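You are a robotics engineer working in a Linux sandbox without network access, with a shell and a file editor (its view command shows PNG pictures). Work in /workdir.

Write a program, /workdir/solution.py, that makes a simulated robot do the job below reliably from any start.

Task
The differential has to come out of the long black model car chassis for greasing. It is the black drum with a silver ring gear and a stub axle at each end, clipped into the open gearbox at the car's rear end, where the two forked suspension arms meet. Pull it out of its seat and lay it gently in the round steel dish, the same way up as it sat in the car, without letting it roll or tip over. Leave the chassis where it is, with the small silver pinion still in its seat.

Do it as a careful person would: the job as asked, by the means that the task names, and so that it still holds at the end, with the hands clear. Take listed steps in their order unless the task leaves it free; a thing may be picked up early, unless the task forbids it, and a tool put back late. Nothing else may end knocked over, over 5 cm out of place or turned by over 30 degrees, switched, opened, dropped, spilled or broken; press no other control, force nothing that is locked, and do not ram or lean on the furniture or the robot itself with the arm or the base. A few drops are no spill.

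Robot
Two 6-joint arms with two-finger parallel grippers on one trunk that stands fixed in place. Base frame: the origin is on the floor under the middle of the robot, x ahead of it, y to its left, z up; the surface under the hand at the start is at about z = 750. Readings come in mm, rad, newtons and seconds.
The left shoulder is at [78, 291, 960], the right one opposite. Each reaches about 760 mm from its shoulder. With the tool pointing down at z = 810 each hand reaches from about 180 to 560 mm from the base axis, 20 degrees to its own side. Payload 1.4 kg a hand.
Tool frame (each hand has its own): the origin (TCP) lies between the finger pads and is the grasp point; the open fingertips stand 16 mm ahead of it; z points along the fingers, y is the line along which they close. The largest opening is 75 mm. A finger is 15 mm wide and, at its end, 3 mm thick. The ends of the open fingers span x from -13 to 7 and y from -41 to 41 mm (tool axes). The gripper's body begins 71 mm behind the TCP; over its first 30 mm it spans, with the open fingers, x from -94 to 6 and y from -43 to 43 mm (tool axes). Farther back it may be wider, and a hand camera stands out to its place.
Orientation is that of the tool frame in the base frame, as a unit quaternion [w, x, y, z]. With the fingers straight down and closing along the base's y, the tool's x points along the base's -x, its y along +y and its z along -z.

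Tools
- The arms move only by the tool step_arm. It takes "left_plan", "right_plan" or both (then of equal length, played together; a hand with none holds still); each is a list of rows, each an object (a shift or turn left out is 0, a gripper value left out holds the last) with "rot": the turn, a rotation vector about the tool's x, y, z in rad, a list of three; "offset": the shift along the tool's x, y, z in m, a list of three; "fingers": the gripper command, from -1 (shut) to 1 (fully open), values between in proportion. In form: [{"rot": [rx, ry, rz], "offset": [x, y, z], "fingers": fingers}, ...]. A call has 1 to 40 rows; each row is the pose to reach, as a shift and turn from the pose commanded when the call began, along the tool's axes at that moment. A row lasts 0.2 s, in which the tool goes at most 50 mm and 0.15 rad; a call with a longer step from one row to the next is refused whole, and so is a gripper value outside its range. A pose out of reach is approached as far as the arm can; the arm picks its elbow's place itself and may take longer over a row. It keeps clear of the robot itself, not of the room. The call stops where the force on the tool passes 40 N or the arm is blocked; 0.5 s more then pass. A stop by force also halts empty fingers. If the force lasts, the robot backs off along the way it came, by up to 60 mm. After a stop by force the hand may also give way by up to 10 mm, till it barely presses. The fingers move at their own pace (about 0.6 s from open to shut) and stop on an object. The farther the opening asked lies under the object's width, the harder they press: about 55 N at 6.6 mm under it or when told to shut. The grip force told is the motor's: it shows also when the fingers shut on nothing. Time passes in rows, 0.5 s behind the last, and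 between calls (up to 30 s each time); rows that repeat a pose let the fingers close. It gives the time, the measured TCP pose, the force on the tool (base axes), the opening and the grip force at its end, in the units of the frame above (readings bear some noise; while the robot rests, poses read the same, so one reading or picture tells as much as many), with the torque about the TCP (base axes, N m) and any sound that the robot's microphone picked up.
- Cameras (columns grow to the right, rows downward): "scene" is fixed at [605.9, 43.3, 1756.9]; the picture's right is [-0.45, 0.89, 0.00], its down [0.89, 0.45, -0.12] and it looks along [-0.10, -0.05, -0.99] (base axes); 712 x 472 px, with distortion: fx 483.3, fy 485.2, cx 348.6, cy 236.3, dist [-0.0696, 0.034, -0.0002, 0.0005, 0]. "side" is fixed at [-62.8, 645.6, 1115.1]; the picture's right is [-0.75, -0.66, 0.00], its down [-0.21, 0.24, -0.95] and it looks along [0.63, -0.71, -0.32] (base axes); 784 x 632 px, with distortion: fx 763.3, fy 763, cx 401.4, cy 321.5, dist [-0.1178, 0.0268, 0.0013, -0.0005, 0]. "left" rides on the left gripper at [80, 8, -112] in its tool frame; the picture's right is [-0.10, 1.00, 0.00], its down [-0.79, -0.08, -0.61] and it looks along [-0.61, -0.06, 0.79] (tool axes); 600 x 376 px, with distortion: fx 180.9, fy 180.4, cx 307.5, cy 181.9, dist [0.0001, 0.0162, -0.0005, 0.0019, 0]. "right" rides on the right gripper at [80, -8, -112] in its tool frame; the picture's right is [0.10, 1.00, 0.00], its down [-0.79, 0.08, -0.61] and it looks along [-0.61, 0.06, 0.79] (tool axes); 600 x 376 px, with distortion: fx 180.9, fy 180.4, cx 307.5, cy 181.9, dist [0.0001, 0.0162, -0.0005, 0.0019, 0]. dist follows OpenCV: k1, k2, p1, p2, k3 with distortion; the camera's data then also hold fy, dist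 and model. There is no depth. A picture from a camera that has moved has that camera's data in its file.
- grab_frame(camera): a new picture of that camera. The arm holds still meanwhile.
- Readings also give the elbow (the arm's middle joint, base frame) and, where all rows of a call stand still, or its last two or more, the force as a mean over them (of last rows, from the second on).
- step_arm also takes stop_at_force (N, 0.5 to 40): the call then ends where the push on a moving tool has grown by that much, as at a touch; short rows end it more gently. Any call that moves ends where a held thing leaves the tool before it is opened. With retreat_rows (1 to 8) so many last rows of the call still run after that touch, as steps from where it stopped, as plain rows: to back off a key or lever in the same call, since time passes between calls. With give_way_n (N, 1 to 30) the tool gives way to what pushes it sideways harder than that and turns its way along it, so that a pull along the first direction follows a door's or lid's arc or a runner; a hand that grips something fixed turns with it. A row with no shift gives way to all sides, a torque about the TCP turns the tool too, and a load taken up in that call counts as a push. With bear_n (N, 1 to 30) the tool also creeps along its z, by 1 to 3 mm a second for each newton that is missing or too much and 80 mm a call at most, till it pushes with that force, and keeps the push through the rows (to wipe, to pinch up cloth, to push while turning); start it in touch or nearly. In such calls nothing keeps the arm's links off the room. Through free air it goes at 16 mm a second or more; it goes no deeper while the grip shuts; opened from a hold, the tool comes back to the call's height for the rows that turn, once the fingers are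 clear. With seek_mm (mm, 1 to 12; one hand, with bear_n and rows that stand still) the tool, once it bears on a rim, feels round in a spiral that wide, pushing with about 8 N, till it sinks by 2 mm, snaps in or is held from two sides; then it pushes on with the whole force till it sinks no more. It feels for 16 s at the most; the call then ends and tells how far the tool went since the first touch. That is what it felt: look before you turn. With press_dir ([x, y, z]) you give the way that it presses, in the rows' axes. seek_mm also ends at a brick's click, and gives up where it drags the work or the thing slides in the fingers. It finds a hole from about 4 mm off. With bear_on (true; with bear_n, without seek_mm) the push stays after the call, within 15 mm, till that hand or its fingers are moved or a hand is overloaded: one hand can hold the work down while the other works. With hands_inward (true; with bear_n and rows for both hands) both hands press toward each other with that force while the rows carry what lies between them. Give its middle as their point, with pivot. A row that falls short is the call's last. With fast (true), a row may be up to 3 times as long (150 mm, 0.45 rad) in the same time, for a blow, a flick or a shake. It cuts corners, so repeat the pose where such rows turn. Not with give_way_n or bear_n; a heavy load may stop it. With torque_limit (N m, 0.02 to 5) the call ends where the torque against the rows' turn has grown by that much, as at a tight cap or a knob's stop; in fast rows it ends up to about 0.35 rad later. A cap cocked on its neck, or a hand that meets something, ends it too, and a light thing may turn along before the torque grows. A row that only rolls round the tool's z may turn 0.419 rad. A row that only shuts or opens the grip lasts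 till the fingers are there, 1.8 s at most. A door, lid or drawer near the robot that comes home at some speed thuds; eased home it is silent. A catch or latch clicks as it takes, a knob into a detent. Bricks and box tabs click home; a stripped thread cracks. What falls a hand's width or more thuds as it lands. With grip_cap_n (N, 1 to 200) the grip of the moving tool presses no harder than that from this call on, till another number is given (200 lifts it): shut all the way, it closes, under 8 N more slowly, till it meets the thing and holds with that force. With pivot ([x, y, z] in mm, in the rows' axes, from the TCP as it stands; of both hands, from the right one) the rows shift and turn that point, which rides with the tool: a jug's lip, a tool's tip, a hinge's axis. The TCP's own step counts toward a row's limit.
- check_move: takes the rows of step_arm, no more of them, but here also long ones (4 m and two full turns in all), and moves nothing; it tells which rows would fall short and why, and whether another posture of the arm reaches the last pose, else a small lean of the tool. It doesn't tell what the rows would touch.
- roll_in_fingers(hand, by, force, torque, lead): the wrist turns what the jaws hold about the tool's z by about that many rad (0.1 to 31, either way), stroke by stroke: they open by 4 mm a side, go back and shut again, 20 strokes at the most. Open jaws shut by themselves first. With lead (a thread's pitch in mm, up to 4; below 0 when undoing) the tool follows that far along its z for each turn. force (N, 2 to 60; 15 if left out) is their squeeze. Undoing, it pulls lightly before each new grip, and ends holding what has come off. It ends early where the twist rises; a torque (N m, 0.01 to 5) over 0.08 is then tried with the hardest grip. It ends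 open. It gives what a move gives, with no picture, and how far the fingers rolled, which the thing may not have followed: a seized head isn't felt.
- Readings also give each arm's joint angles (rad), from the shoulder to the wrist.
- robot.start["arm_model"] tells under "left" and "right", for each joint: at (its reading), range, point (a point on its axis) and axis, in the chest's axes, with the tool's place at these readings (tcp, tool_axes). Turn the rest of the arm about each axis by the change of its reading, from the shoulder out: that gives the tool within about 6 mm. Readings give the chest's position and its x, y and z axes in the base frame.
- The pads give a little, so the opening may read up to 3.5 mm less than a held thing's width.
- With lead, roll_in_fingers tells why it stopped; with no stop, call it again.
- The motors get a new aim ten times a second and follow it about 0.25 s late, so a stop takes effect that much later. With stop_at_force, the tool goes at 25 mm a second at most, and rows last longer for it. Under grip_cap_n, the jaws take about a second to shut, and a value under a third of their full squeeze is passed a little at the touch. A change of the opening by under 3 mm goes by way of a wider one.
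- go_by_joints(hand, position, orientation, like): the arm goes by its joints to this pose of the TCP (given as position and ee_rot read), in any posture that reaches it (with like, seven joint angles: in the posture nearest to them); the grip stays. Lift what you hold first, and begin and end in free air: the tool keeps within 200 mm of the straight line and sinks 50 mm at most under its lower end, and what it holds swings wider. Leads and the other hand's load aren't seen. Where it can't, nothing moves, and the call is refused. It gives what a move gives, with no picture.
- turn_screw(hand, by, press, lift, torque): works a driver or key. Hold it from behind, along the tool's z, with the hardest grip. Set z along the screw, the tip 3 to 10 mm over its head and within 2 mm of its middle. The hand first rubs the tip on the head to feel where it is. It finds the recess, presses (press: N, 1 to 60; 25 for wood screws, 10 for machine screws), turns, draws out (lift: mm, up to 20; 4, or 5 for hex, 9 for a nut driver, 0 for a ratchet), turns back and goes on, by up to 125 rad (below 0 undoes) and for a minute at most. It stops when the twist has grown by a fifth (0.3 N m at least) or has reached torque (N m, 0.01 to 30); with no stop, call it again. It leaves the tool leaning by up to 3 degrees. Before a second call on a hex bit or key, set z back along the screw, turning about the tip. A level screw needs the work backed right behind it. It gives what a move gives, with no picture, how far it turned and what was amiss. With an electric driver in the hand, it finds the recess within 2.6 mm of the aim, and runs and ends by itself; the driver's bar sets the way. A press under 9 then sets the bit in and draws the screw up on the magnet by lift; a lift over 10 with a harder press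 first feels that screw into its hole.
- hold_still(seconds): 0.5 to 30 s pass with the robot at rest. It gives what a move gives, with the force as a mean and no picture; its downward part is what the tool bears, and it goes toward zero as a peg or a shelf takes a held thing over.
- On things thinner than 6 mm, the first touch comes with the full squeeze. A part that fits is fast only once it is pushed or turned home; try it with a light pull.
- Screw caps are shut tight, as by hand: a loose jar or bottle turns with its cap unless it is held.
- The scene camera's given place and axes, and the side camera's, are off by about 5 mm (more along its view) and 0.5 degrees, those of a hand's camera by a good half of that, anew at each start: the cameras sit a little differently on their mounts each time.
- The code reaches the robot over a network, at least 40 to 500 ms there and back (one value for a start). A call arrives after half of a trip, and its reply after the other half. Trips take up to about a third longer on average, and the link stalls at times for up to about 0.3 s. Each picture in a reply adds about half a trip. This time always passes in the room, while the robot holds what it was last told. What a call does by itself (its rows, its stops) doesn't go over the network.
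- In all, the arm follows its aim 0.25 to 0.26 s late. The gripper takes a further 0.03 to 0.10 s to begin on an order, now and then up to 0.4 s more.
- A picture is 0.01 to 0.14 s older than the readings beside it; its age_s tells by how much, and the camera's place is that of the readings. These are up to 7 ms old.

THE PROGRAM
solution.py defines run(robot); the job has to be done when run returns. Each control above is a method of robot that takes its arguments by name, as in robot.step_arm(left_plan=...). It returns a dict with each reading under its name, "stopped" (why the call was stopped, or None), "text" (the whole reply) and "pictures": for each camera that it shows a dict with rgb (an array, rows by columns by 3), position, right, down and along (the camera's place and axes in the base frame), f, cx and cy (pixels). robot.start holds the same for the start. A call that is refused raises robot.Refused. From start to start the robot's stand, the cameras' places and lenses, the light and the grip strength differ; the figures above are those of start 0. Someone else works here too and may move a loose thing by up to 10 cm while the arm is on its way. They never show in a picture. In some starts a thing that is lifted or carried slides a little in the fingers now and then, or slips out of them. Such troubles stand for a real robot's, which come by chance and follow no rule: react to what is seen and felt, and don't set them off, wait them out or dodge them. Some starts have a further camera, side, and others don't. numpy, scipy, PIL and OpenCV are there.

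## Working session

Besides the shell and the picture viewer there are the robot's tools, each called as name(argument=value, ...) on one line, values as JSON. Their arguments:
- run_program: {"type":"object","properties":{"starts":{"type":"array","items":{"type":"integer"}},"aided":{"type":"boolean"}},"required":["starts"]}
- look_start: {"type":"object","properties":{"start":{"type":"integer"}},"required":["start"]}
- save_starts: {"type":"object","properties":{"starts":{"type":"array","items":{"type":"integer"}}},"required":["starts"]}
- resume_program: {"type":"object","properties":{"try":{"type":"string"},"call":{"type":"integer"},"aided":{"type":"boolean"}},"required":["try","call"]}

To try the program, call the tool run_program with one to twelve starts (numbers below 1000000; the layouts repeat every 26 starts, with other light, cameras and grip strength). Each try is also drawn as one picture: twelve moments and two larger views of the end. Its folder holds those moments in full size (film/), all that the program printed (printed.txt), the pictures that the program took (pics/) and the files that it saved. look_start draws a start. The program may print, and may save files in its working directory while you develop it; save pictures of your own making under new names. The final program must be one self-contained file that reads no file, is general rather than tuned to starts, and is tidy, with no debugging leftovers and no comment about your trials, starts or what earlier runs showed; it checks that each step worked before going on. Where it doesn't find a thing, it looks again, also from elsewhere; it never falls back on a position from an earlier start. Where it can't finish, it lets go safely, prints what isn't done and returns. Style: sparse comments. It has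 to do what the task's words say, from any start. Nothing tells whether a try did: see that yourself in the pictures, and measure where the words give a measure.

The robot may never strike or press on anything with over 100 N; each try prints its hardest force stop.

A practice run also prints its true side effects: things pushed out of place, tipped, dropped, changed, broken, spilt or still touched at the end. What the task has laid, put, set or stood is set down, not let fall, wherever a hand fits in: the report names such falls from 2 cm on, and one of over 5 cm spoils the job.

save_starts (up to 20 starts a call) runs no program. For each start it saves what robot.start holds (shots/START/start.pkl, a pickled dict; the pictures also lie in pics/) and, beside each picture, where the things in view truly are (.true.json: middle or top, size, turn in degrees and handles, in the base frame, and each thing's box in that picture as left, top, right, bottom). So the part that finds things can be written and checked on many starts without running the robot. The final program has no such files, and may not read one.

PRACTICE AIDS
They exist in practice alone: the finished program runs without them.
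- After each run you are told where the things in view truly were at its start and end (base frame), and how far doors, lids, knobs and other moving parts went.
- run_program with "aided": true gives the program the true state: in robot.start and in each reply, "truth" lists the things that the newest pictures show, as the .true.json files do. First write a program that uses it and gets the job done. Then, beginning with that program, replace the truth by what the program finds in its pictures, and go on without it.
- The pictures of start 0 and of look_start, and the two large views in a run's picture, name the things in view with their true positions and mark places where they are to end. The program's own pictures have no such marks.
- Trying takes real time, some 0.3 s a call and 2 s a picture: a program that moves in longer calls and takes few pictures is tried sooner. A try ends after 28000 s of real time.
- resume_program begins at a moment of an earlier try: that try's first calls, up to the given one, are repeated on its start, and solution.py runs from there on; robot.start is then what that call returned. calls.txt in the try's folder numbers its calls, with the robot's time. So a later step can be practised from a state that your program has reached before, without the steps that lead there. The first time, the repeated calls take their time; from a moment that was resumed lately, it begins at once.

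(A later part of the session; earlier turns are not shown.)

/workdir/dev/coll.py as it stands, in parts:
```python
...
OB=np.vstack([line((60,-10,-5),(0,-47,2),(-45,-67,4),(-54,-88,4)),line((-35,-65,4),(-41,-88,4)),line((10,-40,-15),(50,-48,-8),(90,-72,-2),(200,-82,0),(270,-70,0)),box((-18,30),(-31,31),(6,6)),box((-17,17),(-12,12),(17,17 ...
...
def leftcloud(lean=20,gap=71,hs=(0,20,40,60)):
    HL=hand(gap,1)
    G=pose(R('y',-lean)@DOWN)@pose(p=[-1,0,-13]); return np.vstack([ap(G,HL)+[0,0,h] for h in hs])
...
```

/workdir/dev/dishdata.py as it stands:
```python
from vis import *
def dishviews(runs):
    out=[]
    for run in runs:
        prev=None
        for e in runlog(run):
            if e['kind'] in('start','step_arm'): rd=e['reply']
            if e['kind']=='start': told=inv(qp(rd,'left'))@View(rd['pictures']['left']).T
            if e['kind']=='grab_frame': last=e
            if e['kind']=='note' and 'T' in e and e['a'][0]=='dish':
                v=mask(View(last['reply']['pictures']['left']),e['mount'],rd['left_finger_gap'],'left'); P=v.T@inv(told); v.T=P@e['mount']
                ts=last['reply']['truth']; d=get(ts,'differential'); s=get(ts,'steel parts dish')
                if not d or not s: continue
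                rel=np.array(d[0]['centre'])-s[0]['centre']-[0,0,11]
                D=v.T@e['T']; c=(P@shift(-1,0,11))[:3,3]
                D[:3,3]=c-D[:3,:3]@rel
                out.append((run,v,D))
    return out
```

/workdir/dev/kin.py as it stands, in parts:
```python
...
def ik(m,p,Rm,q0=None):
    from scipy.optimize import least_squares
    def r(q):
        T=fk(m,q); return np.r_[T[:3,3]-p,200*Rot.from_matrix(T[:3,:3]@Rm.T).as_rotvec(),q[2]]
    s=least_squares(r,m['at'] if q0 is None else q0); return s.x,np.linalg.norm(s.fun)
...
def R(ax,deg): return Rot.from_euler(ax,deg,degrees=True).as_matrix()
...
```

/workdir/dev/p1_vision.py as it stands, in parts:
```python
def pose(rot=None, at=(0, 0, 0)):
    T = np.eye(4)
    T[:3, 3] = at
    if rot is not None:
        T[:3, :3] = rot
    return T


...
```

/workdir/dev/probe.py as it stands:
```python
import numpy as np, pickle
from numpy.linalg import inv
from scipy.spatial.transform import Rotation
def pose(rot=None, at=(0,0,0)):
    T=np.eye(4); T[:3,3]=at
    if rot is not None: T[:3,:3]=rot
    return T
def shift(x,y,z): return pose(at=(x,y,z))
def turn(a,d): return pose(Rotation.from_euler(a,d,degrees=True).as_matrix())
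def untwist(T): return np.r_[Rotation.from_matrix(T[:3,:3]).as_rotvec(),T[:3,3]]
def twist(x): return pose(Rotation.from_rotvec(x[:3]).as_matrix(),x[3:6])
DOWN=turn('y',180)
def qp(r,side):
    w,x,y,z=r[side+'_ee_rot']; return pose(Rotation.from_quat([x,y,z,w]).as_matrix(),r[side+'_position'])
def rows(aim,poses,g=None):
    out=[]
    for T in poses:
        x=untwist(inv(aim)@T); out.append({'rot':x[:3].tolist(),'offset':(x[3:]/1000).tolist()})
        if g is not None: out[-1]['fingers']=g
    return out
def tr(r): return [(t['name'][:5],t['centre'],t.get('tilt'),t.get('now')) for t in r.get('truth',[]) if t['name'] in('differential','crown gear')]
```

View /workdir/dev/a.png

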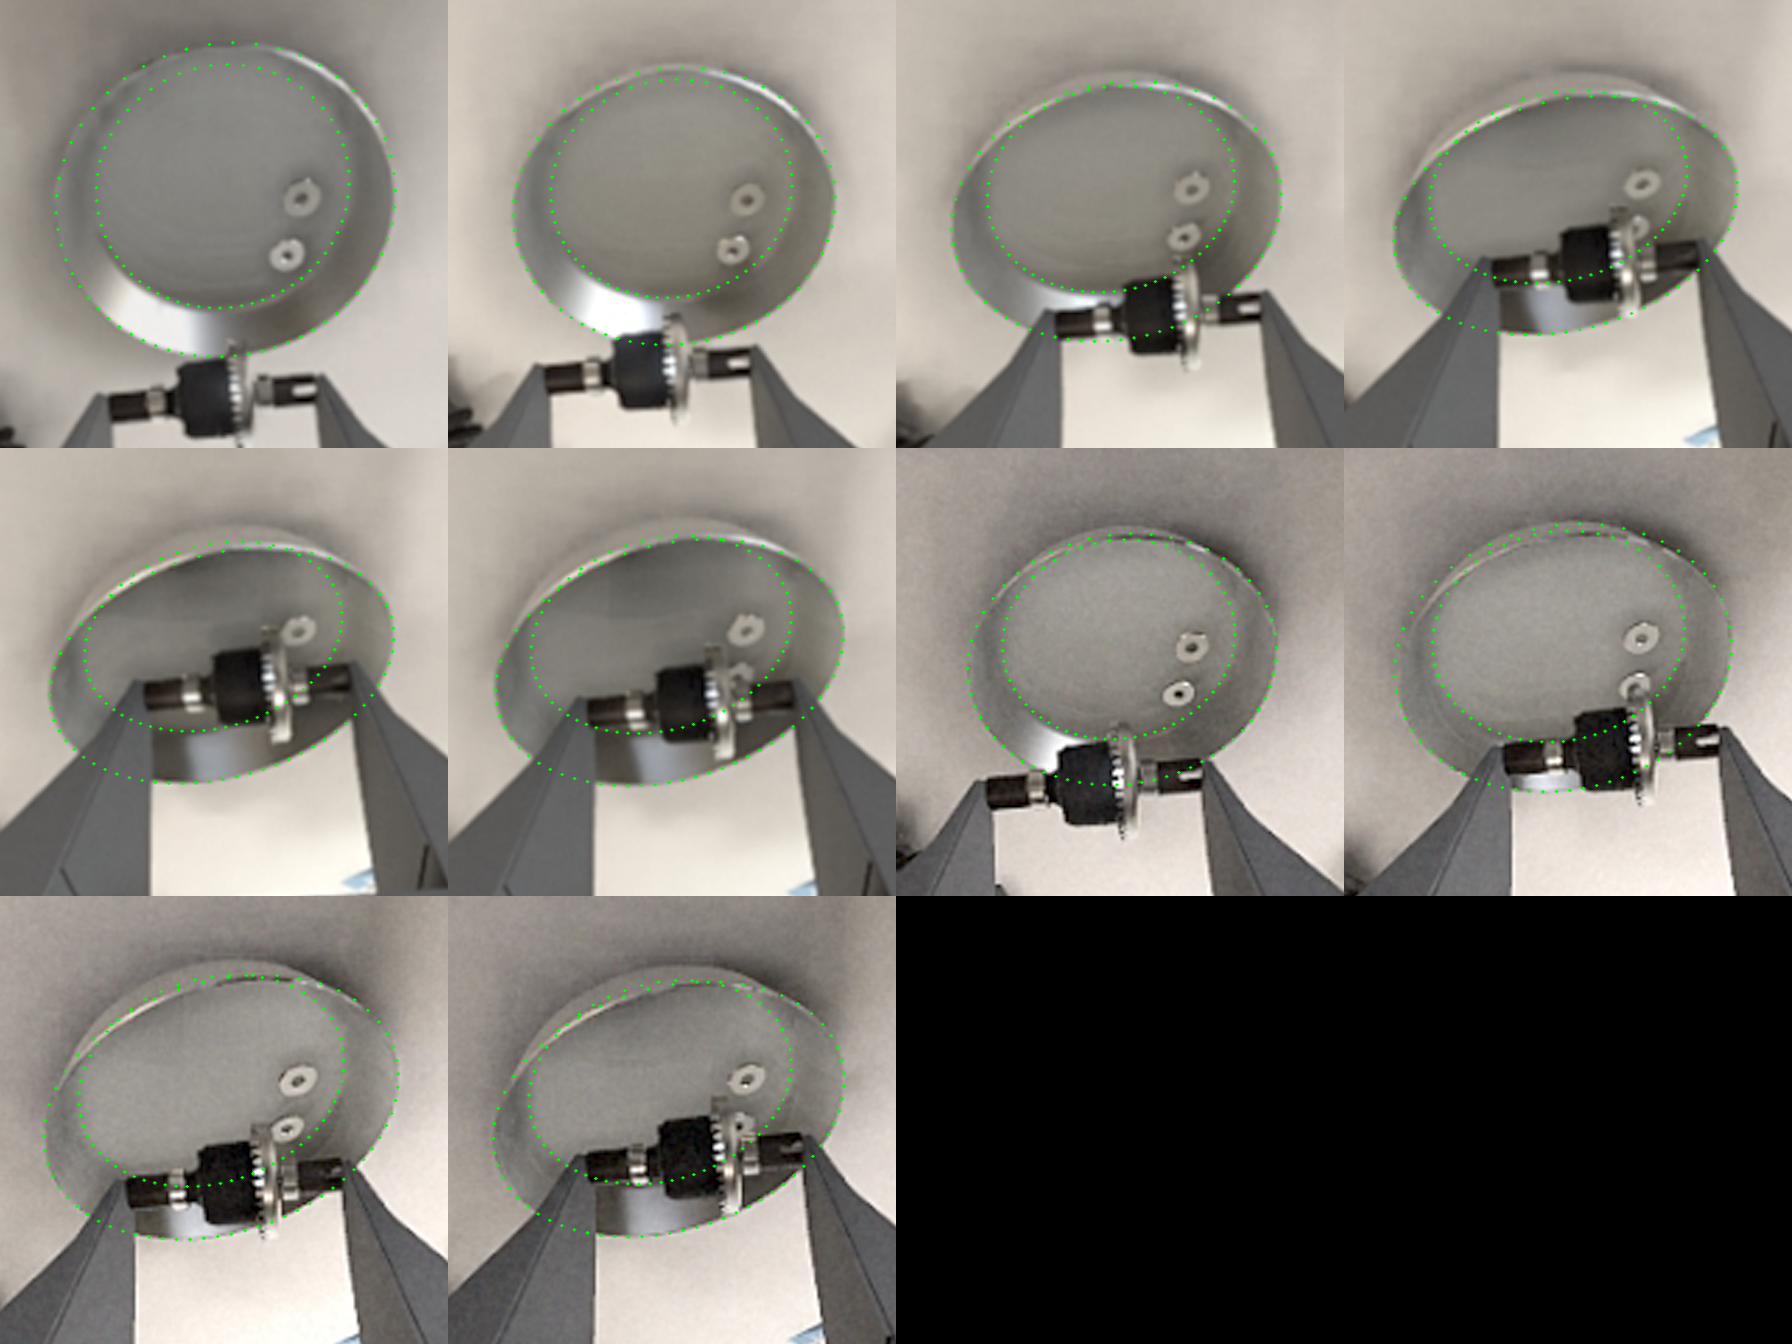

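```bash
cd /workdir/dev; sed -i '/from trk import/d' t.py; python3 t.py
```

```text
009_start2 61.1 5 80 [-0.2 -0.   0.2 -1.3 -0.  -1.8]
009_start2 65.5 50 80 [-0.5 -0.   0.4  0.8 -0.  -1.9]
009_start2 68.1 49 80 [-0.5 -0.   0.5  1.6 -0.  -2.4]
010_start0 67.0 10 80 [ 0.1 -0.  -0.   0.9 -0.  -1.9]
010_start0 71.7 51 80 [ 0.  -0.   0.1  1.4 -0.  -1.8]
010_start0 74.4 50 80 [-0.1  0.   0.1  1.6 -0.  -2. ]
010_start0 77.0 35 80 [-0.2 -0.   0.2  2.  -0.  -2.5]
010_start0 79.0 44 80 [ 0.  -0.   0.1  2.1 -0.  -2.5]
010_start0 80.8 31 80 [-0.2 -0.   0.3  2.  -0.  -2.5]
010_start0 95.1 26 80 [-0.1 -0.   0.2  1.5 -0.  -2.1]
010_start1 52.6 6 80 [ 0.6  0.  -0.4 -0.5  0.  -1.1]
010_start1 56.6 52 80 [-0.2 -0.   0.2  1.2 -0.  -2.6]
010_start1 58.6 49 80 [-0.3 -0.   0.2  1.  -0.  -2.5]
010_start1 60.1 34 80 [ 0.1 -0.   0.2  1.  -0.  -2.5]
010_start1 61.4 39 80 [-0.1 -0.   0.3  1.5 -0.  -3.1]
```

View /workdir/dev/a.png

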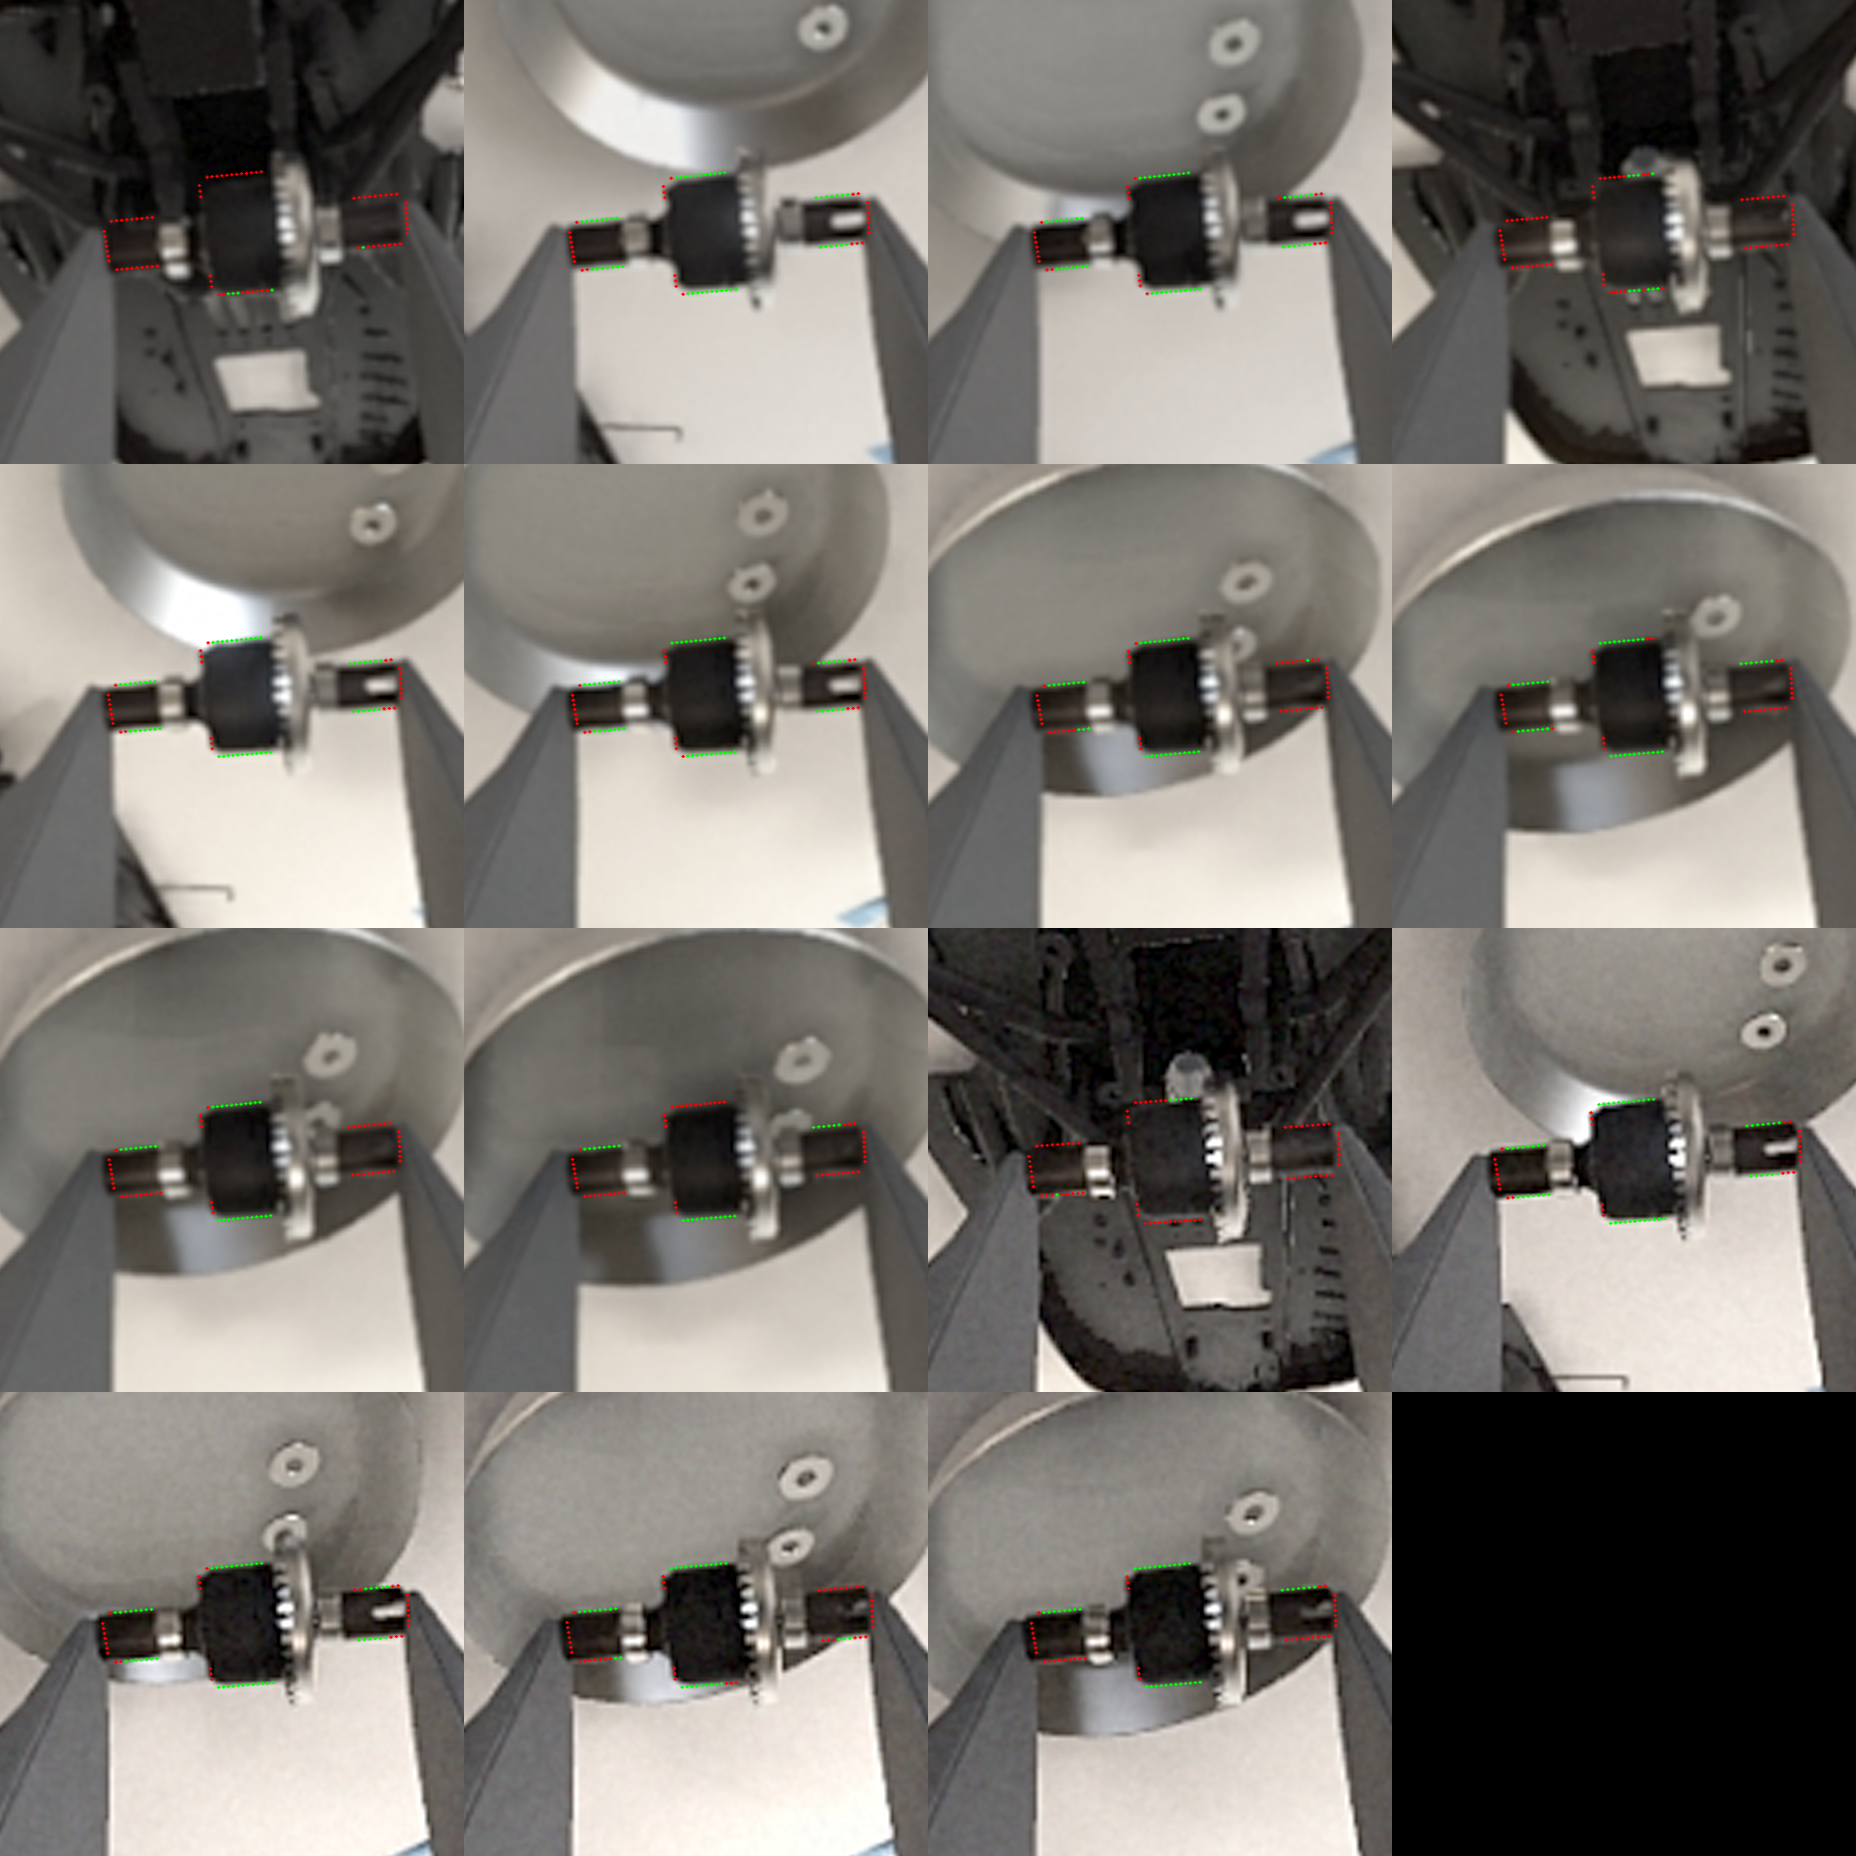

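```bash
cd /workdir/dev; sed -n 22,28p ../runs/010_start0/calls.txt; cat probe.py > ../solution.py; cat >> ../solution.py <<'E'
def run(robot):
    r=robot.start; P=qp(r,'left'); aim=P; print(r['left_position'])
    for i in range(12):
        T=shift(0,0,-2)@aim
        r=robot.step_arm(left_plan=rows(aim,[shift(0,0,-1)@aim,T])); aim=T
        print(np.round(np.array(r['left_position'])-P[:3,3],1),r['left_finger_gap'])
    robot.grab_frame(camera='left'); robot.grab_frame(camera='side'); robot.grab_frame(camera='right')
E
```

```text
22 32.0 s grab_frame
23 33.7 s step_arm
24 34.2 s grab_frame
25 35.9 s step_arm
26 36.2 s grab_frame
27 38.6 s step_arm
28 39.0 s grab_frame
```

resume_program(try="010_start0", call=26)

```text
start 0: the program ran to its end; ended at 54 s after 15 calls; force stops 0; side effects: left wishbone is still touched; right wishbone is still touched; picture: runs/013_start0/film.png
truly, at the start (base frame, mm): model car chassis middle [642.0, 70.0, 766.0], turned -90.0 degrees; steel parts dish middle [330.0, 250.0, 760.0], turned -90.0 degrees; right suspension arm middle [452.0, 22.0, 779.0], turned to -0.0 degrees (shut 0.0, open 22.0); steel washer middle [327.0, 276.0, 755.0], turned -50.0 degrees; steel washer middle [348.0, 272.0, 755.0], turned -90.0 degrees; differential middle [456.0, 72.0, 782.0], turned -90.0 degrees; crown gear middle [456.0, 75.0, 782.0], turned to -0.0 degrees (shut 0.0, open 360.0); left suspension arm middle [453.0, 117.0, 777.0], turned to -0.0 degrees (shut 0.0, open 22.0); pinion shaft middle [481.0, 71.0, 782.0], turned to -0.0 degrees (shut 0.0, open 360.0); pinion in its bearings middle [482.0, 71.0, 782.0], turned -90.0 degrees; drive shaft middle [528.0, -290.0, 753.0], turned -94.0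 degrees; drive shaft middle [550.0, -290.0, 753.0], turned -84.0 degrees; hub carrier middle [468.0, -364.0, 766.0], turned -70.0 degrees; 2 mm black hex key middle [600.0, 175.0, 751.0], turned -102.0 degrees; small screwdriver middle [535.0, 414.0, 758.0], turned 7.0 degrees; hub carrier middle [467.0, -411.0, 766.0], turned -120.0 degrees
truly, at the end (base frame, mm): model car chassis middle [643.0, 74.0, 766.0], turned -88.0 degrees; steel parts dish middle [330.0, 250.0, 760.0], turned -90.0 degrees; differential middle [457.0, 69.0, 782.0], turned -88.0 degrees; crown gear middle [457.0, 72.0, 782.0], turned to 0.0 degrees (shut 0.0, open 360.0); pinion shaft middle [482.0, 69.0, 782.0], turned to 0.0 degrees (shut 0.0, open 360.0); pinion in its bearings middle [483.0, 69.0, 782.0], turned -88.0 degrees; left suspension arm middle [452.0, 114.0, 777.0], turned to -0.0 degrees (shut 0.0, open 22.0); right suspension arm middle [454.0, 18.0, 779.0], turned to -0.0 degrees (shut 0.0, open 22.0); 2 mm black hex key middle [600.0, 175.0, 751.0], turned -102.0 degrees; steel washer middle [348.0, 272.0, 755.0], turned -90.0 degrees; steel washer middle [327.0, 276.0, 755.0], turned -50.0 degrees; drive cup middle [704.0, 232.0, 756.0], turned 47.0 degrees; drive shaft middle [528.0, -290.0, 753.0], turned -94.0 degrees; thread lock tube middle [629.0, 338.0, 756.0], turned 39.0 degrees; drive shaft middle [550.0, -290.0, 753.0], turned -84.0 degrees; white cap middle [610.0, 361.0, 758.0], turned 39.0 degrees
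truly, parts that move: right suspension arm turns from 0 (shut) to 22 (open) degrees: -0 at the start, -0 to -0 on the way, -0 at the end; crown gear turns from 0 (shut) to 360 (open) degrees: -0 at the start, -0 to -0 on the way, 0 at the end; left suspension arm turns from 0 (shut) to 22 (open) degrees: -0 at the start, -0 to -0 on the way, -0 at the end; pinion shaft turns from 0 (shut) to 360 (open) degrees: -0 at the start, -0 to -0 on the way, 0 at the end
[451.0, 63.1, 801.0]
[ 0.3 -0.7 -1.1] 68.6
[ 0.4  0.  -3.5] 68.6
[ 0.3 -0.2 -3.7] 68.6
[ 0.4  0.  -3.9] 68.6
[ 0.3 -0.4 -4.1] 68.6
[ 0.4 -0.3 -4.2] 68.6
[ 0.5 -0.2 -4.4] 68.6
[ 0.4 -1.1 -4.6] 68.6
[ 0.7 -1.7 -5. ] 68.6
[ 1.4 -2.  -5. ] 68.6
[ 2.1 -2.8 -5.2] 68.6
[ 2.  -4.  -5.6] 68.2
```

```bash
cd /workdir/dev; cat > t.py <<'E'
from coll import *
def P4(Rm,p=(0,0,0)): return pose(Rm,p)
def holdT(az=31,tilt=58,spin=-88,off=(0,0,0)): return P4(R('z',az)@R('y',-tilt)@R('z',spin)@DOWN,np.add((-36,-1,3),off))@pose(p=[0,0,-16])
to=cKDTree(OB)
for lean in (20,28,36,44):
    tl=cKDTree(leftcloud(lean,hs=(0,20,40,60,80)))
    print(lean,[(o,round(tl.query(ap(holdT(off=o),HR))[0].min())) for o in ((0,0,0),(-15,-20,16),(0,-85,35),(-35,-90,35),(-15,-80,35),(10,-95,40))])
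for seat in ((406,22),(456,72),(456,22),(306,22),(335,-50),(406,-78),(556,72),(530,142),(456,172),(556,22),(530,-50),(456,-78),(335,92)):
    o=[]
    for off in ((0,0,0),(0,0,-45),(0,-85,35),(-15,-80,35),(-10,-20,90)):
        T=holdT(off=off); q,e=ik(MR,T[:3,3]+[*seat,782],T[:3,:3],[-.5,.8,0,1.3,.5,1.5,0]); o.append('%.0f/%.2f/%.2f'%(e,q[3],q[4]))
    l=[]
    for lean in (20,28,36,44):
        q,e=ik(ML,np.array([*seat,795]),R('y',-lean)@DOWN,[.5,.8,0,1.3,.5,1.5,0]); l.append('%.0f/%.2f'%(e,q[3]))
    print(seat,*o,' | ',*l)
print(MR['range'])
E
python3 t.py
```

```text
20 [((0, 0, 0), 18), ((-15, -20, 16), 27), ((0, -85, 35), 29), ((-35, -90, 35), 54), ((-15, -80, 35), 35), ((10, -95, 40), 33)]
28 [((0, 0, 0), 3), ((-15, -20, 16), 8), ((0, -85, 35), 25), ((-35, -90, 35), 45), ((-15, -80, 35), 27), ((10, -95, 40), 33)]
36 [((0, 0, 0), 2), ((-15, -20, 16), 3), ((0, -85, 35), 22), ((-35, -90, 35), 36), ((-15, -80, 35), 19), ((10, -95, 40), 34)]
44 [((0, 0, 0), 1), ((-15, -20, 16), 2), ((0, -85, 35), 23), ((-35, -90, 35), 28), ((-15, -80, 35), 14), ((10, -95, 40), 35)]
(406, 22) 0/2.56/-1.06 0/2.50/-1.23 0/2.79/-1.05 0/2.83/-1.08 0/2.63/-0.64  |  0/1.61 0/1.76 0/1.90 0/2.02
(456, 72) 0/2.25/-0.84 0/2.20/-0.97 0/2.50/-0.87 0/2.54/-0.90 0/2.33/-0.55  |  0/1.55 0/1.73 0/1.89 0/2.03
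(456, 22) 0/2.40/-0.95 0/2.35/-1.10 0/2.61/-0.93 0/2.66/-0.96 0/2.47/-0.61  |  0/1.36 0/1.55 0/1.71 0/1.85
(306, 22) 0/2.79/-1.17 0/2.72/-1.39 0/3.10/-1.26 0/3.11/-1.25 0/2.84/-0.56  |  0/1.98 0/2.08 0/2.18 0/2.26
(335, -50) 0/2.96/-1.48 0/2.87/-1.74 0/3.17/-1.39 0/3.22/-1.51 0/3.01/-0.60  |  0/1.56 0/1.68 0/1.79 0/1.88
(406, -78) 0/2.80/-1.30 0/2.73/-1.52 0/2.91/-1.07 0/2.97/-1.12 0/2.85/-0.67  |  0/1.08 0/1.27 0/1.43 0/1.56
(556, 72) 0/1.88/-0.63 0/1.84/-0.73 0/2.11/-0.65 0/2.16/-0.68 0/1.97/-0.42  |  0/0.82 0/1.15 0/1.39 0/1.58
(530, 142) 0/1.74/-0.54 0/1.70/-0.63 0/2.04/-0.62 0/2.09/-0.64 0/1.84/-0.35  |  0/1.31 0/1.54 0/1.73 0/1.89
(456, 172) 0/1.87/-0.58 0/1.83/-0.68 0/2.21/-0.69 0/2.24/-0.70 0/1.97/-0.37  |  0/1.81 0/1.98 0/2.14 0/2.28
(556, 22) 0/2.02/-0.72 0/1.98/-0.83 0/2.20/-0.69 0/2.26/-0.73 0/2.10/-0.47  |  1/0.24 0/0.89 0/1.18 0/1.39
(530, -50) 0/2.28/-0.87 0/2.23/-1.01 0/2.38/-0.76 0/2.45/-0.80 0/2.34/-0.56  |  14/0.24 0/0.50 0/0.93 0/1.18
(456, -78) 0/2.62/-1.12 0/2.56/-1.30 0/2.71/-0.93 0/2.77/-0.97 0/2.67/-0.65  |  0/0.68 0/1.00 0/1.21 0/1.38
(335, 92) 0/2.47/-0.91 0/2.43/-1.07 0/2.80/-1.00 0/2.81/-0.98 0/2.55/-0.52  |  0/2.13 0/2.25 0/2.37 0/2.47
[[-2.58309, 3.01942], [-1.53589, 2.05949], [0.0, 0.0], [0.03491, 3.05433], [-1.53589, 1.53589], [0.03491, 3.10669], [-2.05949, 2.05949]]
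```

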